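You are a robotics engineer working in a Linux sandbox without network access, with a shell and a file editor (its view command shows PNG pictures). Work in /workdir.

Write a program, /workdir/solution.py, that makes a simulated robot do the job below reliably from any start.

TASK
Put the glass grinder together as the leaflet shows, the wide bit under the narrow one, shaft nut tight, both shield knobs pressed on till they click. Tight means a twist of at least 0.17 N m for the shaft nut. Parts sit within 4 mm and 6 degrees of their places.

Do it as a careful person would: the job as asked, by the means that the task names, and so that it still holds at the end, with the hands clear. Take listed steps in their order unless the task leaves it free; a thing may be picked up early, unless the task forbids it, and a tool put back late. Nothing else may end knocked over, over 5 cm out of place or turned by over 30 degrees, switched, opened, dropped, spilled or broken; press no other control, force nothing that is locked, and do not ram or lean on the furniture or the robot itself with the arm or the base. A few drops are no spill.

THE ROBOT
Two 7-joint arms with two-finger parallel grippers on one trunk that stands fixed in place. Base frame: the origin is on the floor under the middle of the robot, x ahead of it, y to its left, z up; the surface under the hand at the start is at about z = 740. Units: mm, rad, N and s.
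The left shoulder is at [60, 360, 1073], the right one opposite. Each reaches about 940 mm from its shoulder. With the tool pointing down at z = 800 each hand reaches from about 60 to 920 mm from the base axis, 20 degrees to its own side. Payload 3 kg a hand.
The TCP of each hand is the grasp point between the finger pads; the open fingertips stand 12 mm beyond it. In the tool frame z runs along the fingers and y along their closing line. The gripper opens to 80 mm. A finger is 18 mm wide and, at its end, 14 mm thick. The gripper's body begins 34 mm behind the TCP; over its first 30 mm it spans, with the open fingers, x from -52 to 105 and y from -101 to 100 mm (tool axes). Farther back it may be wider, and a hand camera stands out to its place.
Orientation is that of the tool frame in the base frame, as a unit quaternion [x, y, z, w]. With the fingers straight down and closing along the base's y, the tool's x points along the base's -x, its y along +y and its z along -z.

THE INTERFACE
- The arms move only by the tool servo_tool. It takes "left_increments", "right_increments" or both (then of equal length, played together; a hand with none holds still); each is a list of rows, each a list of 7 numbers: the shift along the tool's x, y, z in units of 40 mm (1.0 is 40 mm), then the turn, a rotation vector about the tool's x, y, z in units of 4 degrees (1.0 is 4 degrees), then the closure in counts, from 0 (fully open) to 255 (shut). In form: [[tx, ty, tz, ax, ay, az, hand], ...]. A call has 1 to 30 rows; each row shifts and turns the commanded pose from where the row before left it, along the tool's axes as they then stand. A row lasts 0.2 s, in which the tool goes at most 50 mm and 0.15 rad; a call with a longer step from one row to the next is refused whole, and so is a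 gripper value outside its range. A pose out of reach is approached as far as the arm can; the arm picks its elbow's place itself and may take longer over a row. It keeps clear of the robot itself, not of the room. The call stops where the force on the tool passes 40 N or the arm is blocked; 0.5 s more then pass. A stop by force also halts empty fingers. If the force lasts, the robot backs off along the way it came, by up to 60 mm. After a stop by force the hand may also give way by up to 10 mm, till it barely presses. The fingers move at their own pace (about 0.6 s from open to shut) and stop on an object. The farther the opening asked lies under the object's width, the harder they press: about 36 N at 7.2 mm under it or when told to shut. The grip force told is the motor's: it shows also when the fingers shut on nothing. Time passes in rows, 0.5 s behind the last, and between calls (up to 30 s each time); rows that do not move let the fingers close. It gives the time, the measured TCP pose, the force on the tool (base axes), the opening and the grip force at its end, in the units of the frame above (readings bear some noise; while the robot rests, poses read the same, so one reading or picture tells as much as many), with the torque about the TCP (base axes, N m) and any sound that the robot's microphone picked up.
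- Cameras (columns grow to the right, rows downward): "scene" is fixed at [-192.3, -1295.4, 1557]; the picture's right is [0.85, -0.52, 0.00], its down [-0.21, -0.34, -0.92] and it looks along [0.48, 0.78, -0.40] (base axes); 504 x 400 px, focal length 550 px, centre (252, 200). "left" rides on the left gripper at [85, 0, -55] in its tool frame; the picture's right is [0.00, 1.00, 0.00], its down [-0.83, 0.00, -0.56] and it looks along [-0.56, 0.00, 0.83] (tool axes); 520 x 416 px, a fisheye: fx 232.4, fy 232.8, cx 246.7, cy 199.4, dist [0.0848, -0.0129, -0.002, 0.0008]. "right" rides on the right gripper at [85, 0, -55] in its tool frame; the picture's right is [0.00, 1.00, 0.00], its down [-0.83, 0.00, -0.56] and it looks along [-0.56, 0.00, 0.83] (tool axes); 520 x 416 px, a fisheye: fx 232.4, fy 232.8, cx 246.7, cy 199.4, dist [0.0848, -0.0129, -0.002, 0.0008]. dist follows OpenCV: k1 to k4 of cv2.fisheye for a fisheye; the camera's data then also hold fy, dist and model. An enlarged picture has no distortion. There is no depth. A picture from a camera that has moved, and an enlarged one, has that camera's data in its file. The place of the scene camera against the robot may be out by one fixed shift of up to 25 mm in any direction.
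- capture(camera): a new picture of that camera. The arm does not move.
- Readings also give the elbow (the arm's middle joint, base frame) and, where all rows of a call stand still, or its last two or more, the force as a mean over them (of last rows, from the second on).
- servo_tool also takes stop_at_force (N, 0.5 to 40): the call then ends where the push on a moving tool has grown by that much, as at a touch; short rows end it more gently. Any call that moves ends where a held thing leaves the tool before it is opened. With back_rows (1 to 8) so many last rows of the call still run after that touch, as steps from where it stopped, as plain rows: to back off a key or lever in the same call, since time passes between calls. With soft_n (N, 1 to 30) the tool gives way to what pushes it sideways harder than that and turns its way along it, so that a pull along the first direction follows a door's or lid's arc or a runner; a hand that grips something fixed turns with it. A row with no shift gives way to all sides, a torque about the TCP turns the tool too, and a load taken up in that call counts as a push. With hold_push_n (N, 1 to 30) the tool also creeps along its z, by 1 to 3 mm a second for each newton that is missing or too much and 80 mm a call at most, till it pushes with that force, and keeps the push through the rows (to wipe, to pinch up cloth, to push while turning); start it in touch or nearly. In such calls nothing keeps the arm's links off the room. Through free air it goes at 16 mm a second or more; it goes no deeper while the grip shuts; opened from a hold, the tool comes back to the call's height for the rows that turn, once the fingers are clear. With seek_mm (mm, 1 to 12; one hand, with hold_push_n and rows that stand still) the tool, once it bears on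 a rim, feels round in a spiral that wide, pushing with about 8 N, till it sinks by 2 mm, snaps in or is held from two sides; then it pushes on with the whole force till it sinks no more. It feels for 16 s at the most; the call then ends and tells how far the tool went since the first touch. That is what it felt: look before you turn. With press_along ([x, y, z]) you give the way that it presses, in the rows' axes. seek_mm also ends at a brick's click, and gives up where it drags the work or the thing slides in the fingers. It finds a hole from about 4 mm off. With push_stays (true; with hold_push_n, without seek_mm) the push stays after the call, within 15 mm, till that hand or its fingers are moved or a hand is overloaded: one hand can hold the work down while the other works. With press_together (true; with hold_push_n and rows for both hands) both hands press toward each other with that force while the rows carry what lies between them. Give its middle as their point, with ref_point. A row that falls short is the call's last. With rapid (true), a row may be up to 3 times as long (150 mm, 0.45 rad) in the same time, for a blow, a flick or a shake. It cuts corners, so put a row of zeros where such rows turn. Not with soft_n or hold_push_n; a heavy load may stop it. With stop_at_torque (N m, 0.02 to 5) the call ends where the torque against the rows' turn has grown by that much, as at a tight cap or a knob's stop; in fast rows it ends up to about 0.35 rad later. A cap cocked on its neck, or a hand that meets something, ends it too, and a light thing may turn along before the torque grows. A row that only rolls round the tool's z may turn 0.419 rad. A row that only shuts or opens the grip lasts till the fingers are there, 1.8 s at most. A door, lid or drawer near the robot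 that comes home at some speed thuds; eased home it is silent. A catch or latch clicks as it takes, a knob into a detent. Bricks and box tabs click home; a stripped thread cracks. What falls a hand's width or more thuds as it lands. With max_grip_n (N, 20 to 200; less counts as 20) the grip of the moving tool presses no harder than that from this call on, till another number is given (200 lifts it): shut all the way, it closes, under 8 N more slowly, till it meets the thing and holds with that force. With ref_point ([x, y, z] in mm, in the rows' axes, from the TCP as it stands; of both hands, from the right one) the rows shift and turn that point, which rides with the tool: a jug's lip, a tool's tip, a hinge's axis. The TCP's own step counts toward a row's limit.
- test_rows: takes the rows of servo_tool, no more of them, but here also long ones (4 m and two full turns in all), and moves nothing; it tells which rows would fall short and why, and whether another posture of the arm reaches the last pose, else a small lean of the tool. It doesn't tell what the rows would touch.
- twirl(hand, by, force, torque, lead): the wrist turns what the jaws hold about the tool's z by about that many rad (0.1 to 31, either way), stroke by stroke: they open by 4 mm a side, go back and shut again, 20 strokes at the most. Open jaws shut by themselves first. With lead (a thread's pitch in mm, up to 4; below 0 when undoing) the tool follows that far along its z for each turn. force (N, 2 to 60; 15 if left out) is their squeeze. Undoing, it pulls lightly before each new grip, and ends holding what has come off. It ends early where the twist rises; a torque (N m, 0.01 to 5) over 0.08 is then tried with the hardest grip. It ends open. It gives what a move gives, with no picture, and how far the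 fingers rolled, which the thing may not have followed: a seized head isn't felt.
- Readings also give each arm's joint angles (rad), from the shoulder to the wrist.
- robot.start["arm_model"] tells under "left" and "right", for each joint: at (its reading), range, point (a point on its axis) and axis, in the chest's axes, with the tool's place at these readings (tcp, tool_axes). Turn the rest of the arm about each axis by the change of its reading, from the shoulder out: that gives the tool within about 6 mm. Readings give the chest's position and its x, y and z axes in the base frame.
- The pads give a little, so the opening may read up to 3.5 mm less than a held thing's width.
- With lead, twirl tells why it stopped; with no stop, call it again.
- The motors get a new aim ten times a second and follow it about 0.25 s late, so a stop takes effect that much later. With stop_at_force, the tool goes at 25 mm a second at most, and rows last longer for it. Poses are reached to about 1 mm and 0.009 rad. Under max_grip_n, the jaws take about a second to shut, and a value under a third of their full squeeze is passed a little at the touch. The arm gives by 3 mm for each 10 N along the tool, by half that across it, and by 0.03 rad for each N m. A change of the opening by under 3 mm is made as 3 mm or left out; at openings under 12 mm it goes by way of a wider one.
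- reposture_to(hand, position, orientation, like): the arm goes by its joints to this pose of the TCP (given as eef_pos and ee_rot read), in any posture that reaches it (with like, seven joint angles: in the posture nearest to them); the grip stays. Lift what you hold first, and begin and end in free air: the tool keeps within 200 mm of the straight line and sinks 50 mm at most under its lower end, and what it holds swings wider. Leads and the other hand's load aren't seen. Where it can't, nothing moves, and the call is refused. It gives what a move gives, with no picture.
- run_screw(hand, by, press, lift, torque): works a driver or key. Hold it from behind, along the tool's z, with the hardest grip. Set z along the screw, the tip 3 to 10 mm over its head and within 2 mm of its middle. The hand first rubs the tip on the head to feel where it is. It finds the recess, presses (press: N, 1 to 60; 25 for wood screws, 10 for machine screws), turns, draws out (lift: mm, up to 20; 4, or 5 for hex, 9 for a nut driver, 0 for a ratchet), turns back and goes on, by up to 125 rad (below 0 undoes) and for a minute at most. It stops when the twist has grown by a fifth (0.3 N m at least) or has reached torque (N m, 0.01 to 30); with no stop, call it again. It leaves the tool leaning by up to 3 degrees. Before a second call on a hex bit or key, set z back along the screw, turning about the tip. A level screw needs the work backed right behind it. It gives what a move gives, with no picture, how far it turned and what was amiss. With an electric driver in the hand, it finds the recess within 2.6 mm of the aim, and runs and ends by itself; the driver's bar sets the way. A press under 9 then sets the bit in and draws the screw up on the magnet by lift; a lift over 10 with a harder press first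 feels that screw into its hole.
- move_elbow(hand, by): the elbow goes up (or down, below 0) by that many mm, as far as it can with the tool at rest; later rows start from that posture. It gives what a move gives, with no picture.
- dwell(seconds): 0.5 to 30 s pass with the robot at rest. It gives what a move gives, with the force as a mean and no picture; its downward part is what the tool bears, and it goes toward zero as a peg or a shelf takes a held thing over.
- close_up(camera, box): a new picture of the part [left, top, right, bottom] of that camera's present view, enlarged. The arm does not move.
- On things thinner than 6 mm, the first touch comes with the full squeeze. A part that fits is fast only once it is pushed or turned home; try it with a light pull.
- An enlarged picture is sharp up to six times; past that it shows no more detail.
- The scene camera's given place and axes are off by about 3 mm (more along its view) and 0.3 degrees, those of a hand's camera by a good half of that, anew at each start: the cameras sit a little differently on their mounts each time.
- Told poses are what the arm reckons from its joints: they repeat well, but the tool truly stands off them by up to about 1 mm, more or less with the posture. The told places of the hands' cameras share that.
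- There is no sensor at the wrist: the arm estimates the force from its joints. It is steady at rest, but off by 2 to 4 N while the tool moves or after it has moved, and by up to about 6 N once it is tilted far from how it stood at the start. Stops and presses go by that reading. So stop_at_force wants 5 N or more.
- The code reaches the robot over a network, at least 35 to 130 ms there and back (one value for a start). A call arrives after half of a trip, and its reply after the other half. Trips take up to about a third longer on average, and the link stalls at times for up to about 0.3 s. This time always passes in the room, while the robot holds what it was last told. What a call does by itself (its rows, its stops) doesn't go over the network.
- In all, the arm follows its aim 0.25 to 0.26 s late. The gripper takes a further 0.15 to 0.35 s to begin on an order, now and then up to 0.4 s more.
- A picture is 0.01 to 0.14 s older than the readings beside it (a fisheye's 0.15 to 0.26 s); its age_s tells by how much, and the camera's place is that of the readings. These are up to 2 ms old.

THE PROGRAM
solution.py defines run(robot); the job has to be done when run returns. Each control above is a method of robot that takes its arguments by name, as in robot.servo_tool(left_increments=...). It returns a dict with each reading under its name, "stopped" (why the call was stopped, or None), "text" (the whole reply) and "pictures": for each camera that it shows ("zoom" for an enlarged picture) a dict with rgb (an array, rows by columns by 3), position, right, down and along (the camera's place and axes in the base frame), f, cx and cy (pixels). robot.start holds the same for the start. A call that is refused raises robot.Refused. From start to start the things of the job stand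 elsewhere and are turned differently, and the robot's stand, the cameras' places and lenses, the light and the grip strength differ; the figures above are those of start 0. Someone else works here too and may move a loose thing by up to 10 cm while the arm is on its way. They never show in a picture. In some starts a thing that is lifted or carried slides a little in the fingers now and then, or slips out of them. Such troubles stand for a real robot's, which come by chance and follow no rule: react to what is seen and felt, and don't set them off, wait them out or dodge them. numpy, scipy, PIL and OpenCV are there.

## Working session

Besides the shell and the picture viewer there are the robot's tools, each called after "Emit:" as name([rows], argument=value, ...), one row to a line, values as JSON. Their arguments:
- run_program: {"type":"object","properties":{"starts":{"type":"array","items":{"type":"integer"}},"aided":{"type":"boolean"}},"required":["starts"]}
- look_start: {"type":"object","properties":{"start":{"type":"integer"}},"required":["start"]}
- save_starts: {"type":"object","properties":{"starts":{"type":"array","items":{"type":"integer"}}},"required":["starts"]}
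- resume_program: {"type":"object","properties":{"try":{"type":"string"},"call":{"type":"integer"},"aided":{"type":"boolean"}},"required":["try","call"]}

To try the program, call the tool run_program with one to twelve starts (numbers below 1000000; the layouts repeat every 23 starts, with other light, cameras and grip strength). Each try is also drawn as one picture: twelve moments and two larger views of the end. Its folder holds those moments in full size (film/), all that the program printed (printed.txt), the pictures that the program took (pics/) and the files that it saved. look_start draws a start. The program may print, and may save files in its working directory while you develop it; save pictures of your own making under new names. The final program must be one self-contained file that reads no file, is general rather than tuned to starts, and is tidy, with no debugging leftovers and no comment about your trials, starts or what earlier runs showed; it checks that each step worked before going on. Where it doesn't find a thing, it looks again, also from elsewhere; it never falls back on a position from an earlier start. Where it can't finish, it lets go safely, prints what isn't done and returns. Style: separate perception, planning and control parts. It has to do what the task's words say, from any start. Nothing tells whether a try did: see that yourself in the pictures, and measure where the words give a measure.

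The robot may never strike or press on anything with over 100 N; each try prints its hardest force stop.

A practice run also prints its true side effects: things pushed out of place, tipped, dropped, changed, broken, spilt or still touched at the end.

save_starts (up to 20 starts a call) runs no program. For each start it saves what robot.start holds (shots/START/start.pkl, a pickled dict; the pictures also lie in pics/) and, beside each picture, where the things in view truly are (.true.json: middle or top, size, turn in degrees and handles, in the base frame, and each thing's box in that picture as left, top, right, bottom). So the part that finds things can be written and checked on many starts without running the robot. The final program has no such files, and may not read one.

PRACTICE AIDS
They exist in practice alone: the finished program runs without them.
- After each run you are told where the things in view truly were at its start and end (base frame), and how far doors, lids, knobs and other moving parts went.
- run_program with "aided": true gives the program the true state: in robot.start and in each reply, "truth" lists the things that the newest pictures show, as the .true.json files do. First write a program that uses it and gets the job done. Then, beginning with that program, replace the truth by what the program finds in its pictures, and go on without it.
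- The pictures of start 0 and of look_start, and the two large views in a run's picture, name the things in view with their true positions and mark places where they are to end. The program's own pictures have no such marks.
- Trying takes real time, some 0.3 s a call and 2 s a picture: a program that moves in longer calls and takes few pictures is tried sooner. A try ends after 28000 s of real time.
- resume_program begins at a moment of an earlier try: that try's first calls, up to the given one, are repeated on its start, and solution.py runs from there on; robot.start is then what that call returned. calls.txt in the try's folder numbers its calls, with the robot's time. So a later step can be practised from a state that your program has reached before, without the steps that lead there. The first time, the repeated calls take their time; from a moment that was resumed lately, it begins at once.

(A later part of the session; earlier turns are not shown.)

View /tmp/m.png

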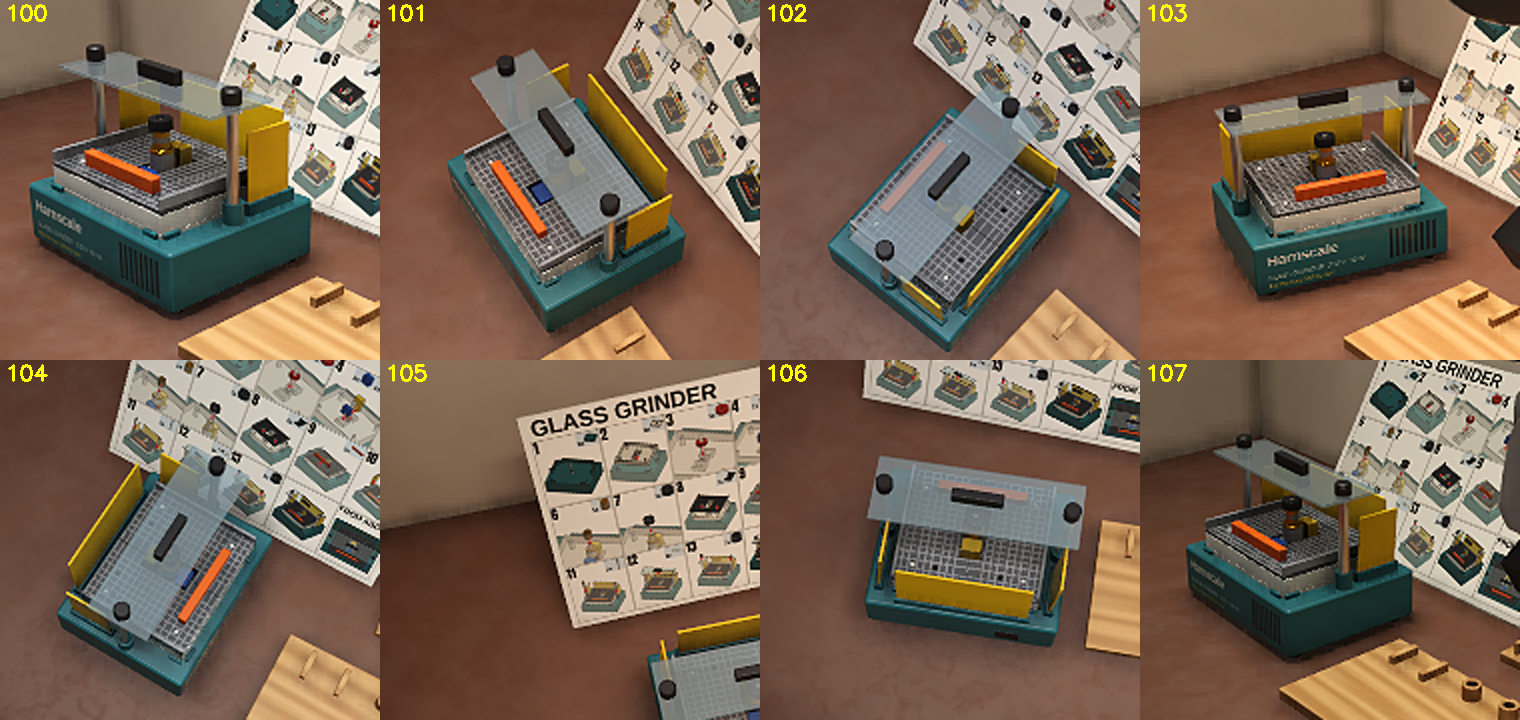

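View /workdir/runs/049_start105/film/11_2036s.png

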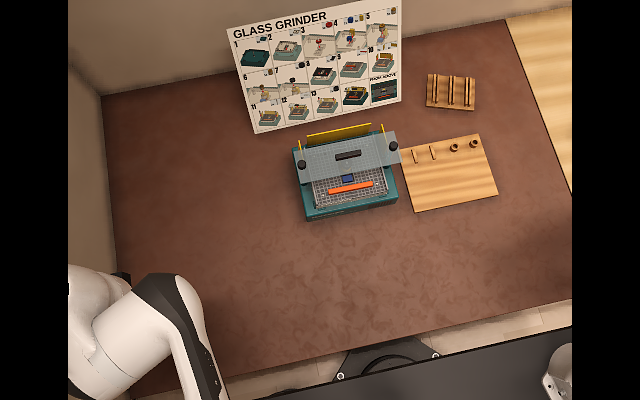

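Emit:
run_program(starts=[108,109,110,111,112,113,114,115], aided=false)

```text
start 108: the program ran to its end; ended at 2305 s after 1372 calls; force stops 0; side effects: none; picture: runs/050_start108/film.png
truly, at the start (base frame, mm): grinder housing middle [622.0, 182.0, 815.0], turned -89.0 degrees; water tray middle [503.0, 450.0, 755.0], turned -136.0 degrees; work grid middle [735.0, 459.0, 748.0], turned -156.0 degrees; work grid middle [902.0, 557.0, 748.0], turned 36.0 degrees; shaft seal middle [781.0, -267.0, 744.0], turned -63.0 degrees; wide grinding bit middle [495.0, -218.0, 752.0], turned -22.0 degrees; narrow grinding bit middle [735.0, 34.0, 750.0], turned 78.0 degrees; wick sponge middle [495.0, 139.0, 761.0], turned -45.0 degrees; filler block middle [901.0, -148.0, 752.0], turned 81.0 degrees; straight fence middle [649.0, -283.0, 752.0], turned 109.0 degrees; wide splash guard middle [815.0, -183.0, 794.0], turned 0.0 degrees; narrow splash guard middle [815.0, -93.0, 794.0], turned 0.0 degrees; shield post middle [659.0, -128.0, 818.0], turned -89.0 degrees; narrow splash guard middle [815.0, -138.0, 794.0], turned 0.0 degrees; shield post middle [661.0, -183.0, 818.0], turned -89.0 degrees; eye shield middle [643.0, 696.0, 750.0], turned -160.0 degrees
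truly, at the end (base frame, mm): grinder housing middle [622.0, 182.0, 815.0], turned -89.0 degrees; water tray middle [617.0, 181.0, 825.0], turned 91.0 degrees; work grid middle [617.0, 227.0, 842.0], turned 91.0 degrees; work grid middle [617.0, 137.0, 842.0], turned -89.0 degrees; wide grinding bit middle [617.0, 182.0, 846.0], turned -52.0 degrees; narrow grinding bit middle [617.0, 182.0, 868.0], turned 70.0 degrees; wick sponge middle [639.0, 182.0, 835.0], turned 91.0 degrees; filler block middle [595.0, 181.0, 826.0], turned -89.0 degrees; straight fence middle [566.0, 181.0, 843.0], turned 90.0 degrees; wide splash guard middle [704.0, 184.0, 852.0], turned 91.0 degrees; narrow splash guard middle [666.0, 285.0, 852.0], turned 1.0 degrees; shield post middle [615.0, 289.0, 874.0], turned -56.0 degrees; narrow splash guard middle [668.0, 75.0, 852.0], turned 1.0 degrees; shield post middle [618.0, 75.0, 874.0], turned -58.0 degrees; eye shield middle [616.0, 182.0, 935.0], turned -90.0 degrees; shaft nut middle [617.0, 182.0, 884.0], turned -22.0 degrees
eye shield: the eye shield is not in its seat
eye shield: the eye shield is not where it was
eye shield: the eye shield is not where it was
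eye shield: the eye shield is not where it was
eye shield: the housing is not where it was
The grinder is put together.

start 109: the program ran to its end; ended at 1844 s after 1133 calls; force stops 0; side effects: none; picture: runs/050_start109/film.png
truly, at the start (base frame, mm): grinder housing middle [679.0, 234.0, 815.0], turned 159.0 degrees; water tray middle [555.0, 496.0, 755.0], turned 173.0 degrees; work grid middle [762.0, 470.0, 748.0], turned -6.0 degrees; work grid middle [902.0, 635.0, 748.0], turned -176.0 degrees; shaft seal middle [625.0, -316.0, 744.0], turned 41.0 degrees; wide grinding bit middle [486.0, -201.0, 752.0], turned -168.0 degrees; narrow grinding bit middle [624.0, -229.0, 750.0], turned -26.0 degrees; wick sponge middle [737.0, 27.0, 761.0], turned -9.0 degrees; filler block middle [531.0, 11.0, 766.0], turned 37.0 degrees; straight fence middle [492.0, 138.0, 752.0], turned 72.0 degrees; wide splash guard middle [842.0, -196.0, 794.0], turned -14.0 degrees; narrow splash guard middle [863.0, -108.0, 794.0], turned -14.0 degrees; shield post middle [675.0, -130.0, 818.0], turned -90.0 degrees; narrow splash guard middle [852.0, -152.0, 794.0], turned -14.0 degrees; shield post middle [675.0, -185.0, 818.0], turned -90.0 degrees; eye shield middle [606.0, 648.0, 750.0], turned -174.0 degrees
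truly, at the end (base frame, mm): grinder housing middle [679.0, 234.0, 815.0], turned 159.0 degrees; water tray middle [681.0, 238.0, 825.0], turned 159.0 degrees; work grid middle [723.0, 222.0, 842.0], turned -21.0 degrees; work grid middle [639.0, 254.0, 842.0], turned 159.0 degrees; shaft seal middle [681.0, 239.0, 830.0], turned -164.0 degrees; wide grinding bit middle [681.0, 239.0, 846.0], turned 90.0 degrees; narrow grinding bit middle [681.0, 239.0, 868.0], turned -74.0 degrees; wick sponge middle [673.0, 217.0, 835.0], turned 159.0 degrees; filler block middle [689.0, 259.0, 826.0], turned 159.0 degrees; straight fence middle [699.0, 287.0, 843.0], turned 160.0 degrees; wide splash guard middle [648.0, 153.0, 852.0], turned -21.0 degrees; narrow splash guard middle [567.0, 230.0, 852.0], turned 69.0 degrees; shield post middle [781.0, 200.0, 874.0], turned -35.0 degrees; narrow splash guard middle [763.0, 153.0, 852.0], turned 69.0 degrees; shield post middle [581.0, 277.0, 874.0], turned 90.0 degrees; eye shield middle [680.0, 239.0, 935.0], turned 159.0 degrees
narrow bit: the narrow bit has slid in the fingers
narrow bit: the narrow bit does not go into its seat
narrow bit: the narrow bit has slid in the fingers
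narrow guard: the narrow guard has slid in the fingers
eye shield: the housing is not where it was
The grinder is put together.

start 110: the program ran to its end; ended at 2225 s after 1333 calls; force stops 0; side effects: none; picture: runs/050_start110/film.png
truly, at the start (base frame, mm): grinder housing middle [664.0, 184.0, 815.0], turned -88.0 degrees; water tray middle [565.0, 447.0, 755.0], turned -11.0 degrees; work grid middle [768.0, 468.0, 748.0], turned 20.0 degrees; work grid middle [850.0, 673.0, 748.0], turned 176.0 degrees; shaft seal middle [571.0, 31.0, 751.0], turned -173.0 degrees; wide grinding bit middle [527.0, -163.0, 766.0], turned -94.0 degrees; narrow grinding bit middle [614.0, -238.0, 750.0], turned 68.0 degrees; wick sponge middle [516.0, 122.0, 761.0], turned -24.0 degrees; filler block middle [492.0, 18.0, 752.0], turned 34.0 degrees; straight fence middle [747.0, 13.0, 754.0], turned -159.0 degrees; wide splash guard middle [873.0, -192.0, 794.0], turned 15.0 degrees; narrow splash guard middle [850.0, -105.0, 794.0], turned 15.0 degrees; shield post middle [675.0, -130.0, 818.0], turned -90.0 degrees; narrow splash guard middle [862.0, -149.0, 794.0], turned 15.0 degrees; shield post middle [675.0, -185.0, 818.0], turned -90.0 degrees; eye shield middle [477.0, 629.0, 750.0], turned 11.0 degrees
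truly, at the end (base frame, mm): grinder housing middle [663.0, 184.0, 815.0], turned -88.0 degrees; water tray middle [658.0, 185.0, 825.0], turned -88.0 degrees; work grid middle [657.0, 229.0, 842.0], turned 92.0 degrees; work grid middle [660.0, 140.0, 842.0], turned -88.0 degrees; shaft seal middle [659.0, 184.0, 830.0], turned 144.0 degrees; wide grinding bit middle [658.0, 184.0, 846.0], turned -110.0 degrees; narrow grinding bit middle [659.0, 184.0, 868.0], turned -4.0 degrees; wick sponge middle [681.0, 185.0, 835.0], turned -88.0 degrees; filler block middle [636.0, 183.0, 826.0], turned 91.0 degrees; straight fence middle [607.0, 183.0, 843.0], turned -88.0 degrees; wide splash guard middle [746.0, 187.0, 852.0], turned 92.0 degrees; narrow splash guard middle [704.0, 288.0, 852.0], turned 2.0 degrees; shield post middle [655.0, 291.0, 874.0], turned 61.0 degrees; narrow splash guard middle [713.0, 79.0, 852.0], turned 2.0 degrees; shield post middle [663.0, 77.0, 874.0], turned -73.0 degrees; eye shield middle [658.0, 184.0, 935.0], turned -88.0 degrees
shaft seal: the shaft seal does not go into its seat
shaft seal: the shaft seal has slid in the fingers
shaft seal: the shaft seal does not go into its seat
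shaft seal: the shaft seal does not go into its seat
filler block: the filler block has slid in the fingers
The grinder is put together.

start 111: the program ran to its end; ended at 1902 s after 1198 calls; force stops 0; side effects: none; picture: runs/050_start111/film.png
truly, at the start (base frame, mm): grinder housing middle [542.0, 91.0, 815.0], turned 9.0 degrees; water tray middle [554.0, 352.0, 755.0], turned 45.0 degrees; work grid middle [747.0, 395.0, 748.0], turned -10.0 degrees; work grid middle [885.0, 382.0, 748.0], turned -2.0 degrees; shaft seal middle [433.0, -285.0, 744.0], turned 171.0 degrees; wide grinding bit middle [723.0, -42.0, 752.0], turned -96.0 degrees; narrow grinding bit middle [689.0, -345.0, 750.0], turned -147.0 degrees; wick sponge middle [468.0, -165.0, 761.0], turned 90.0 degrees; filler block middle [810.0, -356.0, 752.0], turned -62.0 degrees; straight fence middle [593.0, -370.0, 746.0], turned -108.0 degrees; wide splash guard middle [895.0, -293.0, 794.0], turned 10.0 degrees; narrow splash guard middle [880.0, -204.0, 794.0], turned 10.0 degrees; shield post middle [675.0, -230.0, 818.0], turned -90.0 degrees; narrow splash guard middle [888.0, -248.0, 794.0], turned 10.0 degrees; shield post middle [675.0, -285.0, 818.0], turned -90.0 degrees; eye shield middle [737.0, 569.0, 750.0], turned -14.0 degrees
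truly, at the end (base frame, mm): grinder housing middle [542.0, 91.0, 815.0], turned 9.0 degrees; water tray middle [542.0, 86.0, 825.0], turned 9.0 degrees; work grid middle [498.0, 80.0, 842.0], turned -172.0 degrees; work grid middle [587.0, 93.0, 842.0], turned 9.0 degrees; shaft seal middle [543.0, 86.0, 830.0], turned 134.0 degrees; wide grinding bit middle [543.0, 86.0, 846.0], turned 177.0 degrees; narrow grinding bit middle [543.0, 86.0, 868.0], turned 20.0 degrees; wick sponge middle [539.0, 108.0, 835.0], turned -171.0 degrees; filler block middle [545.0, 63.0, 826.0], turned -171.0 degrees; straight fence middle [550.0, 35.0, 843.0], turned -171.0 degrees; wide splash guard middle [530.0, 177.0, 852.0], turned 9.0 degrees; narrow splash guard middle [429.0, 120.0, 852.0], turned -81.0 degrees; shield post middle [437.0, 70.0, 874.0], turned 24.0 degrees; narrow splash guard middle [637.0, 150.0, 852.0], turned 99.0 degrees; shield post middle [649.0, 102.0, 874.0], turned -79.0 degrees; eye shield middle [542.0, 86.0, 935.0], turned 8.0 degrees
water tray: the water tray has slid in the fingers
filler block: the filler block is not in the fingers
filler block: the filler block has slid in the fingers
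fence: the fence is not in the fingers
The grinder is put together.

start 112: the program ran to its end; ended at 1948 s after 1137 calls; force stops 0; side effects: none; picture: runs/050_start112/film.png
truly, at the start (base frame, mm): grinder housing middle [548.0, 49.0, 815.0], turned 172.0 degrees; water tray middle [515.0, 326.0, 755.0], turned 174.0 degrees; work grid middle [758.0, 298.0, 748.0], turned -20.0 degrees; work grid middle [902.0, 513.0, 748.0], turned 143.0 degrees; shaft seal middle [747.0, -99.0, 744.0], turned 104.0 degrees; wide grinding bit middle [649.0, -350.0, 752.0], turned -48.0 degrees; narrow grinding bit middle [563.0, -329.0, 748.0], turned 2.0 degrees; wick sponge middle [774.0, 75.0, 761.0], turned 37.0 degrees; filler block middle [583.0, -381.0, 752.0], turned 83.0 degrees; straight fence middle [498.0, -200.0, 752.0], turned 70.0 degrees; wide splash guard middle [805.0, -287.0, 794.0], turned 0.0 degrees; narrow splash guard middle [804.0, -196.0, 794.0], turned 0.0 degrees; shield post middle [675.0, -230.0, 818.0], turned -90.0 degrees; narrow splash guard middle [804.0, -241.0, 794.0], turned 0.0 degrees; shield post middle [675.0, -285.0, 818.0], turned -90.0 degrees; eye shield middle [667.0, 613.0, 750.0], turned -1.0 degrees
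truly, at the end (base frame, mm): grinder housing middle [548.0, 49.0, 815.0], turned 172.0 degrees; water tray middle [550.0, 54.0, 825.0], turned 172.0 degrees; work grid middle [505.0, 60.0, 842.0], turned 172.0 degrees; work grid middle [595.0, 48.0, 842.0], turned -8.0 degrees; shaft seal middle [549.0, 54.0, 830.0], turned -165.0 degrees; wide grinding bit middle [549.0, 54.0, 846.0], turned 103.0 degrees; narrow grinding bit middle [549.0, 54.0, 868.0], turned -1.0 degrees; wick sponge middle [547.0, 32.0, 835.0], turned -8.0 degrees; filler block middle [552.0, 77.0, 826.0], turned -8.0 degrees; straight fence middle [556.0, 106.0, 843.0], turned 172.0 degrees; wide splash guard middle [537.0, -34.0, 853.0], turned -8.0 degrees; narrow splash guard middle [438.0, 19.0, 852.0], turned 82.0 degrees; shield post middle [443.0, 69.0, 874.0], turned 9.0 degrees; narrow splash guard middle [647.0, -9.0, 852.0], turned 82.0 degrees; shield post middle [655.0, 40.0, 874.0], turned -145.0 degrees; eye shield middle [549.0, 55.0, 935.0], turned 172.0 degrees
filler block: the filler block is not where it was
work grid: the work grid is not in the fingers
The grinder is put together.

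start 113: the program ran to its end; ended at 1950 s after 1186 calls; force stops 0; side effects: none; picture: runs/050_start113/film.png
truly, at the start (base frame, mm): grinder housing middle [662.0, 184.0, 815.0], turned -20.0 degrees; water tray middle [428.0, 454.0, 755.0], turned -120.0 degrees; work grid middle [697.0, 466.0, 748.0], turned 1.0 degrees; work grid middle [892.0, 602.0, 748.0], turned -171.0 degrees; shaft seal middle [728.0, -74.0, 744.0], turned 173.0 degrees; wide grinding bit middle [483.0, -111.0, 752.0], turned 33.0 degrees; narrow grinding bit middle [485.0, 70.0, 750.0], turned -98.0 degrees; wick sponge middle [874.0, -240.0, 761.0], turned -128.0 degrees; filler block middle [508.0, -42.0, 752.0], turned -85.0 degrees; straight fence middle [604.0, -86.0, 766.0], turned 80.0 degrees; wide splash guard middle [846.0, -159.0, 794.0], turned -27.0 degrees; narrow splash guard middle [887.0, -78.0, 794.0], turned -27.0 degrees; shield post middle [675.0, -130.0, 818.0], turned -90.0 degrees; narrow splash guard middle [866.0, -118.0, 794.0], turned -27.0 degrees; shield post middle [675.0, -185.0, 818.0], turned -90.0 degrees; eye shield middle [649.0, 660.0, 750.0], turned 15.0 degrees
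truly, at the end (base frame, mm): grinder housing middle [661.0, 184.0, 815.0], turned -20.0 degrees; water tray middle [660.0, 179.0, 825.0], turned 160.0 degrees; work grid middle [618.0, 194.0, 842.0], turned 160.0 degrees; work grid middle [703.0, 164.0, 842.0], turned -19.0 degrees; shaft seal middle [660.0, 179.0, 830.0], turned -166.0 degrees; wide grinding bit middle [659.0, 179.0, 846.0], turned 119.0 degrees; narrow grinding bit middle [660.0, 179.0, 868.0], turned -43.0 degrees; wick sponge middle [668.0, 200.0, 835.0], turned 160.0 degrees; filler block middle [653.0, 157.0, 826.0], turned 160.0 degrees; straight fence middle [643.0, 130.0, 843.0], turned -20.0 degrees; wide splash guard middle [691.0, 263.0, 852.0], turned -20.0 degrees; narrow splash guard middle [776.0, 190.0, 852.0], turned 70.0 degrees; shield post middle [760.0, 142.0, 874.0], turned -63.0 degrees; narrow splash guard middle [579.0, 261.0, 853.0], turned 70.0 degrees; shield post middle [559.0, 216.0, 874.0], turned -60.0 degrees; eye shield middle [659.0, 179.0, 935.0], turned -20.0 degrees
filler block: the filler block is not where it was
eye shield: the housing is not where it was
The grinder is put together.

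start 114: the program ran to its end; ended at 5426 s after 3096 calls; force stops 0; side effects: none; picture: runs/050_start114/film.png
truly, at the start (base frame, mm): grinder housing middle [562.0, 110.0, 815.0], turned 179.0 degrees; water tray middle [543.0, 373.0, 755.0], turned 124.0 degrees; work grid middle [735.0, 394.0, 748.0], turned -15.0 degrees; work grid middle [907.0, 565.0, 748.0], turned 17.0 degrees; shaft seal middle [579.0, -182.0, 758.0], turned -31.0 degrees; wide grinding bit middle [793.0, 84.0, 752.0], turned -130.0 degrees; narrow grinding bit middle [560.0, -56.0, 750.0], turned 88.0 degrees; wick sponge middle [774.0, -61.0, 761.0], turned -25.0 degrees; filler block middle [830.0, 172.0, 752.0], turned 136.0 degrees; straight fence middle [750.0, -306.0, 752.0], turned -142.0 degrees; wide splash guard middle [887.0, -194.0, 794.0], turned -21.0 degrees; narrow splash guard middle [919.0, -109.0, 794.0], turned -21.0 degrees; shield post middle [725.0, -180.0, 818.0], turned -90.0 degrees; narrow splash guard middle [903.0, -152.0, 794.0], turned -21.0 degrees; shield post middle [725.0, -235.0, 818.0], turned -90.0 degrees; eye shield middle [647.0, 624.0, 750.0], turned -31.0 degrees
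truly, at the end (base frame, mm): grinder housing middle [562.0, 110.0, 815.0], turned 179.0 degrees; water tray middle [562.0, 114.0, 825.0], turned -1.0 degrees; work grid middle [607.0, 113.0, 842.0], turned -1.0 degrees; work grid middle [517.0, 115.0, 842.0], turned 179.0 degrees; shaft seal middle [562.0, 115.0, 830.0], turned -21.0 degrees; wide grinding bit middle [562.0, 115.0, 846.0], turned -69.0 degrees; narrow grinding bit middle [562.0, 115.0, 868.0], turned 145.0 degrees; wick sponge middle [561.0, 92.0, 835.0], turned -1.0 degrees; filler block middle [562.0, 137.0, 826.0], turned -1.0 degrees; straight fence middle [563.0, 166.0, 843.0], turned -1.0 degrees; wide splash guard middle [560.0, 23.0, 852.0], turned -1.0 degrees; narrow splash guard middle [939.0, -118.0, 780.0], turned -111.0 degrees; shield post middle [725.0, -180.0, 818.0], turned -90.0 degrees; narrow splash guard middle [667.0, 64.0, 853.0], turned 89.0 degrees; shield post middle [725.0, -235.0, 818.0], turned -90.0 degrees; eye shield middle [647.0, 624.0, 750.0], turned -31.0 degrees
narrow guard: the narrow guard is not in the fingers
narrow guard: the narrow guard is nowhere to be seen
narrow guard: the narrow guard is nowhere to be seen
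narrow guard: the narrow guard is nowhere to be seen
narrow guard: the narrow guard is nowhere to be seen
narrow guard: the narrow guard is nowhere to be seen
narrow guard: the narrow guard is nowhere to be seen
narrow guard: the narrow guard is nowhere to be seen
narrow guard: the narrow guard is nowhere to be seen
narrow guard: the narrow guard is nowhere to be seen
narrow guard: the narrow guard is nowhere to be seen
narrow guard: the narrow guard is nowhere to be seen
narrow guard: the narrow guard is nowhere to be seen
narrow guard: the narrow guard is nowhere to be seen
Not done: narrow guard, shield post, shield post, eye shield, shield knob, shield knob

start 115: the program ran to its end; ended at 1988 s after 1208 calls; force stops 0; side effects: none; picture: runs/050_start115/film.png
truly, at the start (base frame, mm): grinder housing middle [665.0, 190.0, 815.0], turned -1.0 degrees; water tray middle [565.0, 450.0, 755.0], turned 41.0 degrees; work grid middle [765.0, 392.0, 748.0], turned 8.0 degrees; work grid middle [780.0, 604.0, 748.0], turned -29.0 degrees; shaft seal middle [400.0, 170.0, 744.0], turned -33.0 degrees; wide grinding bit middle [585.0, -269.0, 752.0], turned 155.0 degrees; narrow grinding bit middle [544.0, -246.0, 750.0], turned 91.0 degrees; wick sponge middle [805.0, -13.0, 761.0], turned -162.0 degrees; filler block middle [744.0, -120.0, 752.0], turned 79.0 degrees; straight fence middle [700.0, 13.0, 759.0], turned -161.0 degrees; wide splash guard middle [855.0, -192.0, 794.0], turned 3.0 degrees; narrow splash guard middle [850.0, -102.0, 794.0], turned 3.0 degrees; shield post middle [673.0, -130.0, 818.0], turned -91.0 degrees; narrow splash guard middle [853.0, -147.0, 794.0], turned 3.0 degrees; shield post middle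 [672.0, -185.0, 818.0], turned -91.0 degrees; eye shield middle [563.0, 656.0, 750.0], turned -177.0 degrees
truly, at the end (base frame, mm): grinder housing middle [665.0, 190.0, 815.0], turned -1.0 degrees; water tray middle [664.0, 185.0, 825.0], turned -1.0 degrees; work grid middle [620.0, 186.0, 842.0], turned 179.0 degrees; work grid middle [709.0, 184.0, 842.0], turned -1.0 degrees; shaft seal middle [665.0, 185.0, 830.0], turned -24.0 degrees; wide grinding bit middle [665.0, 185.0, 846.0], turned 93.0 degrees; narrow grinding bit middle [665.0, 185.0, 868.0], turned 124.0 degrees; wick sponge middle [665.0, 207.0, 835.0], turned -1.0 degrees; filler block middle [664.0, 162.0, 826.0], turned -1.0 degrees; straight fence middle [664.0, 133.0, 843.0], turned 179.0 degrees; wide splash guard middle [666.0, 273.0, 852.0], turned -1.0 degrees; narrow splash guard middle [771.0, 233.0, 852.0], turned 89.0 degrees; shield post middle [772.0, 183.0, 874.0], turned -44.0 degrees; narrow splash guard middle [560.0, 237.0, 853.0], turned 89.0 degrees; shield post middle [558.0, 187.0, 874.0], turned -60.0 degrees; eye shield middle [664.0, 186.0, 935.0], turned 179.0 degrees
shaft nut: the shaft nut is not where it was
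The grinder is put together.
```

```bash
cd /workdir
ls runs/050_start114/film; ls runs/050_start114/pics | wc -l
```

```text
00_0s.png
01_80s.png
02_235s.png
03_475s.png
04_826s.png
05_1339s.png
06_1831s.png
07_2768s.png
08_3236s.png
09_3781s.png
10_4652s.png
11_5426s.png
1650
```

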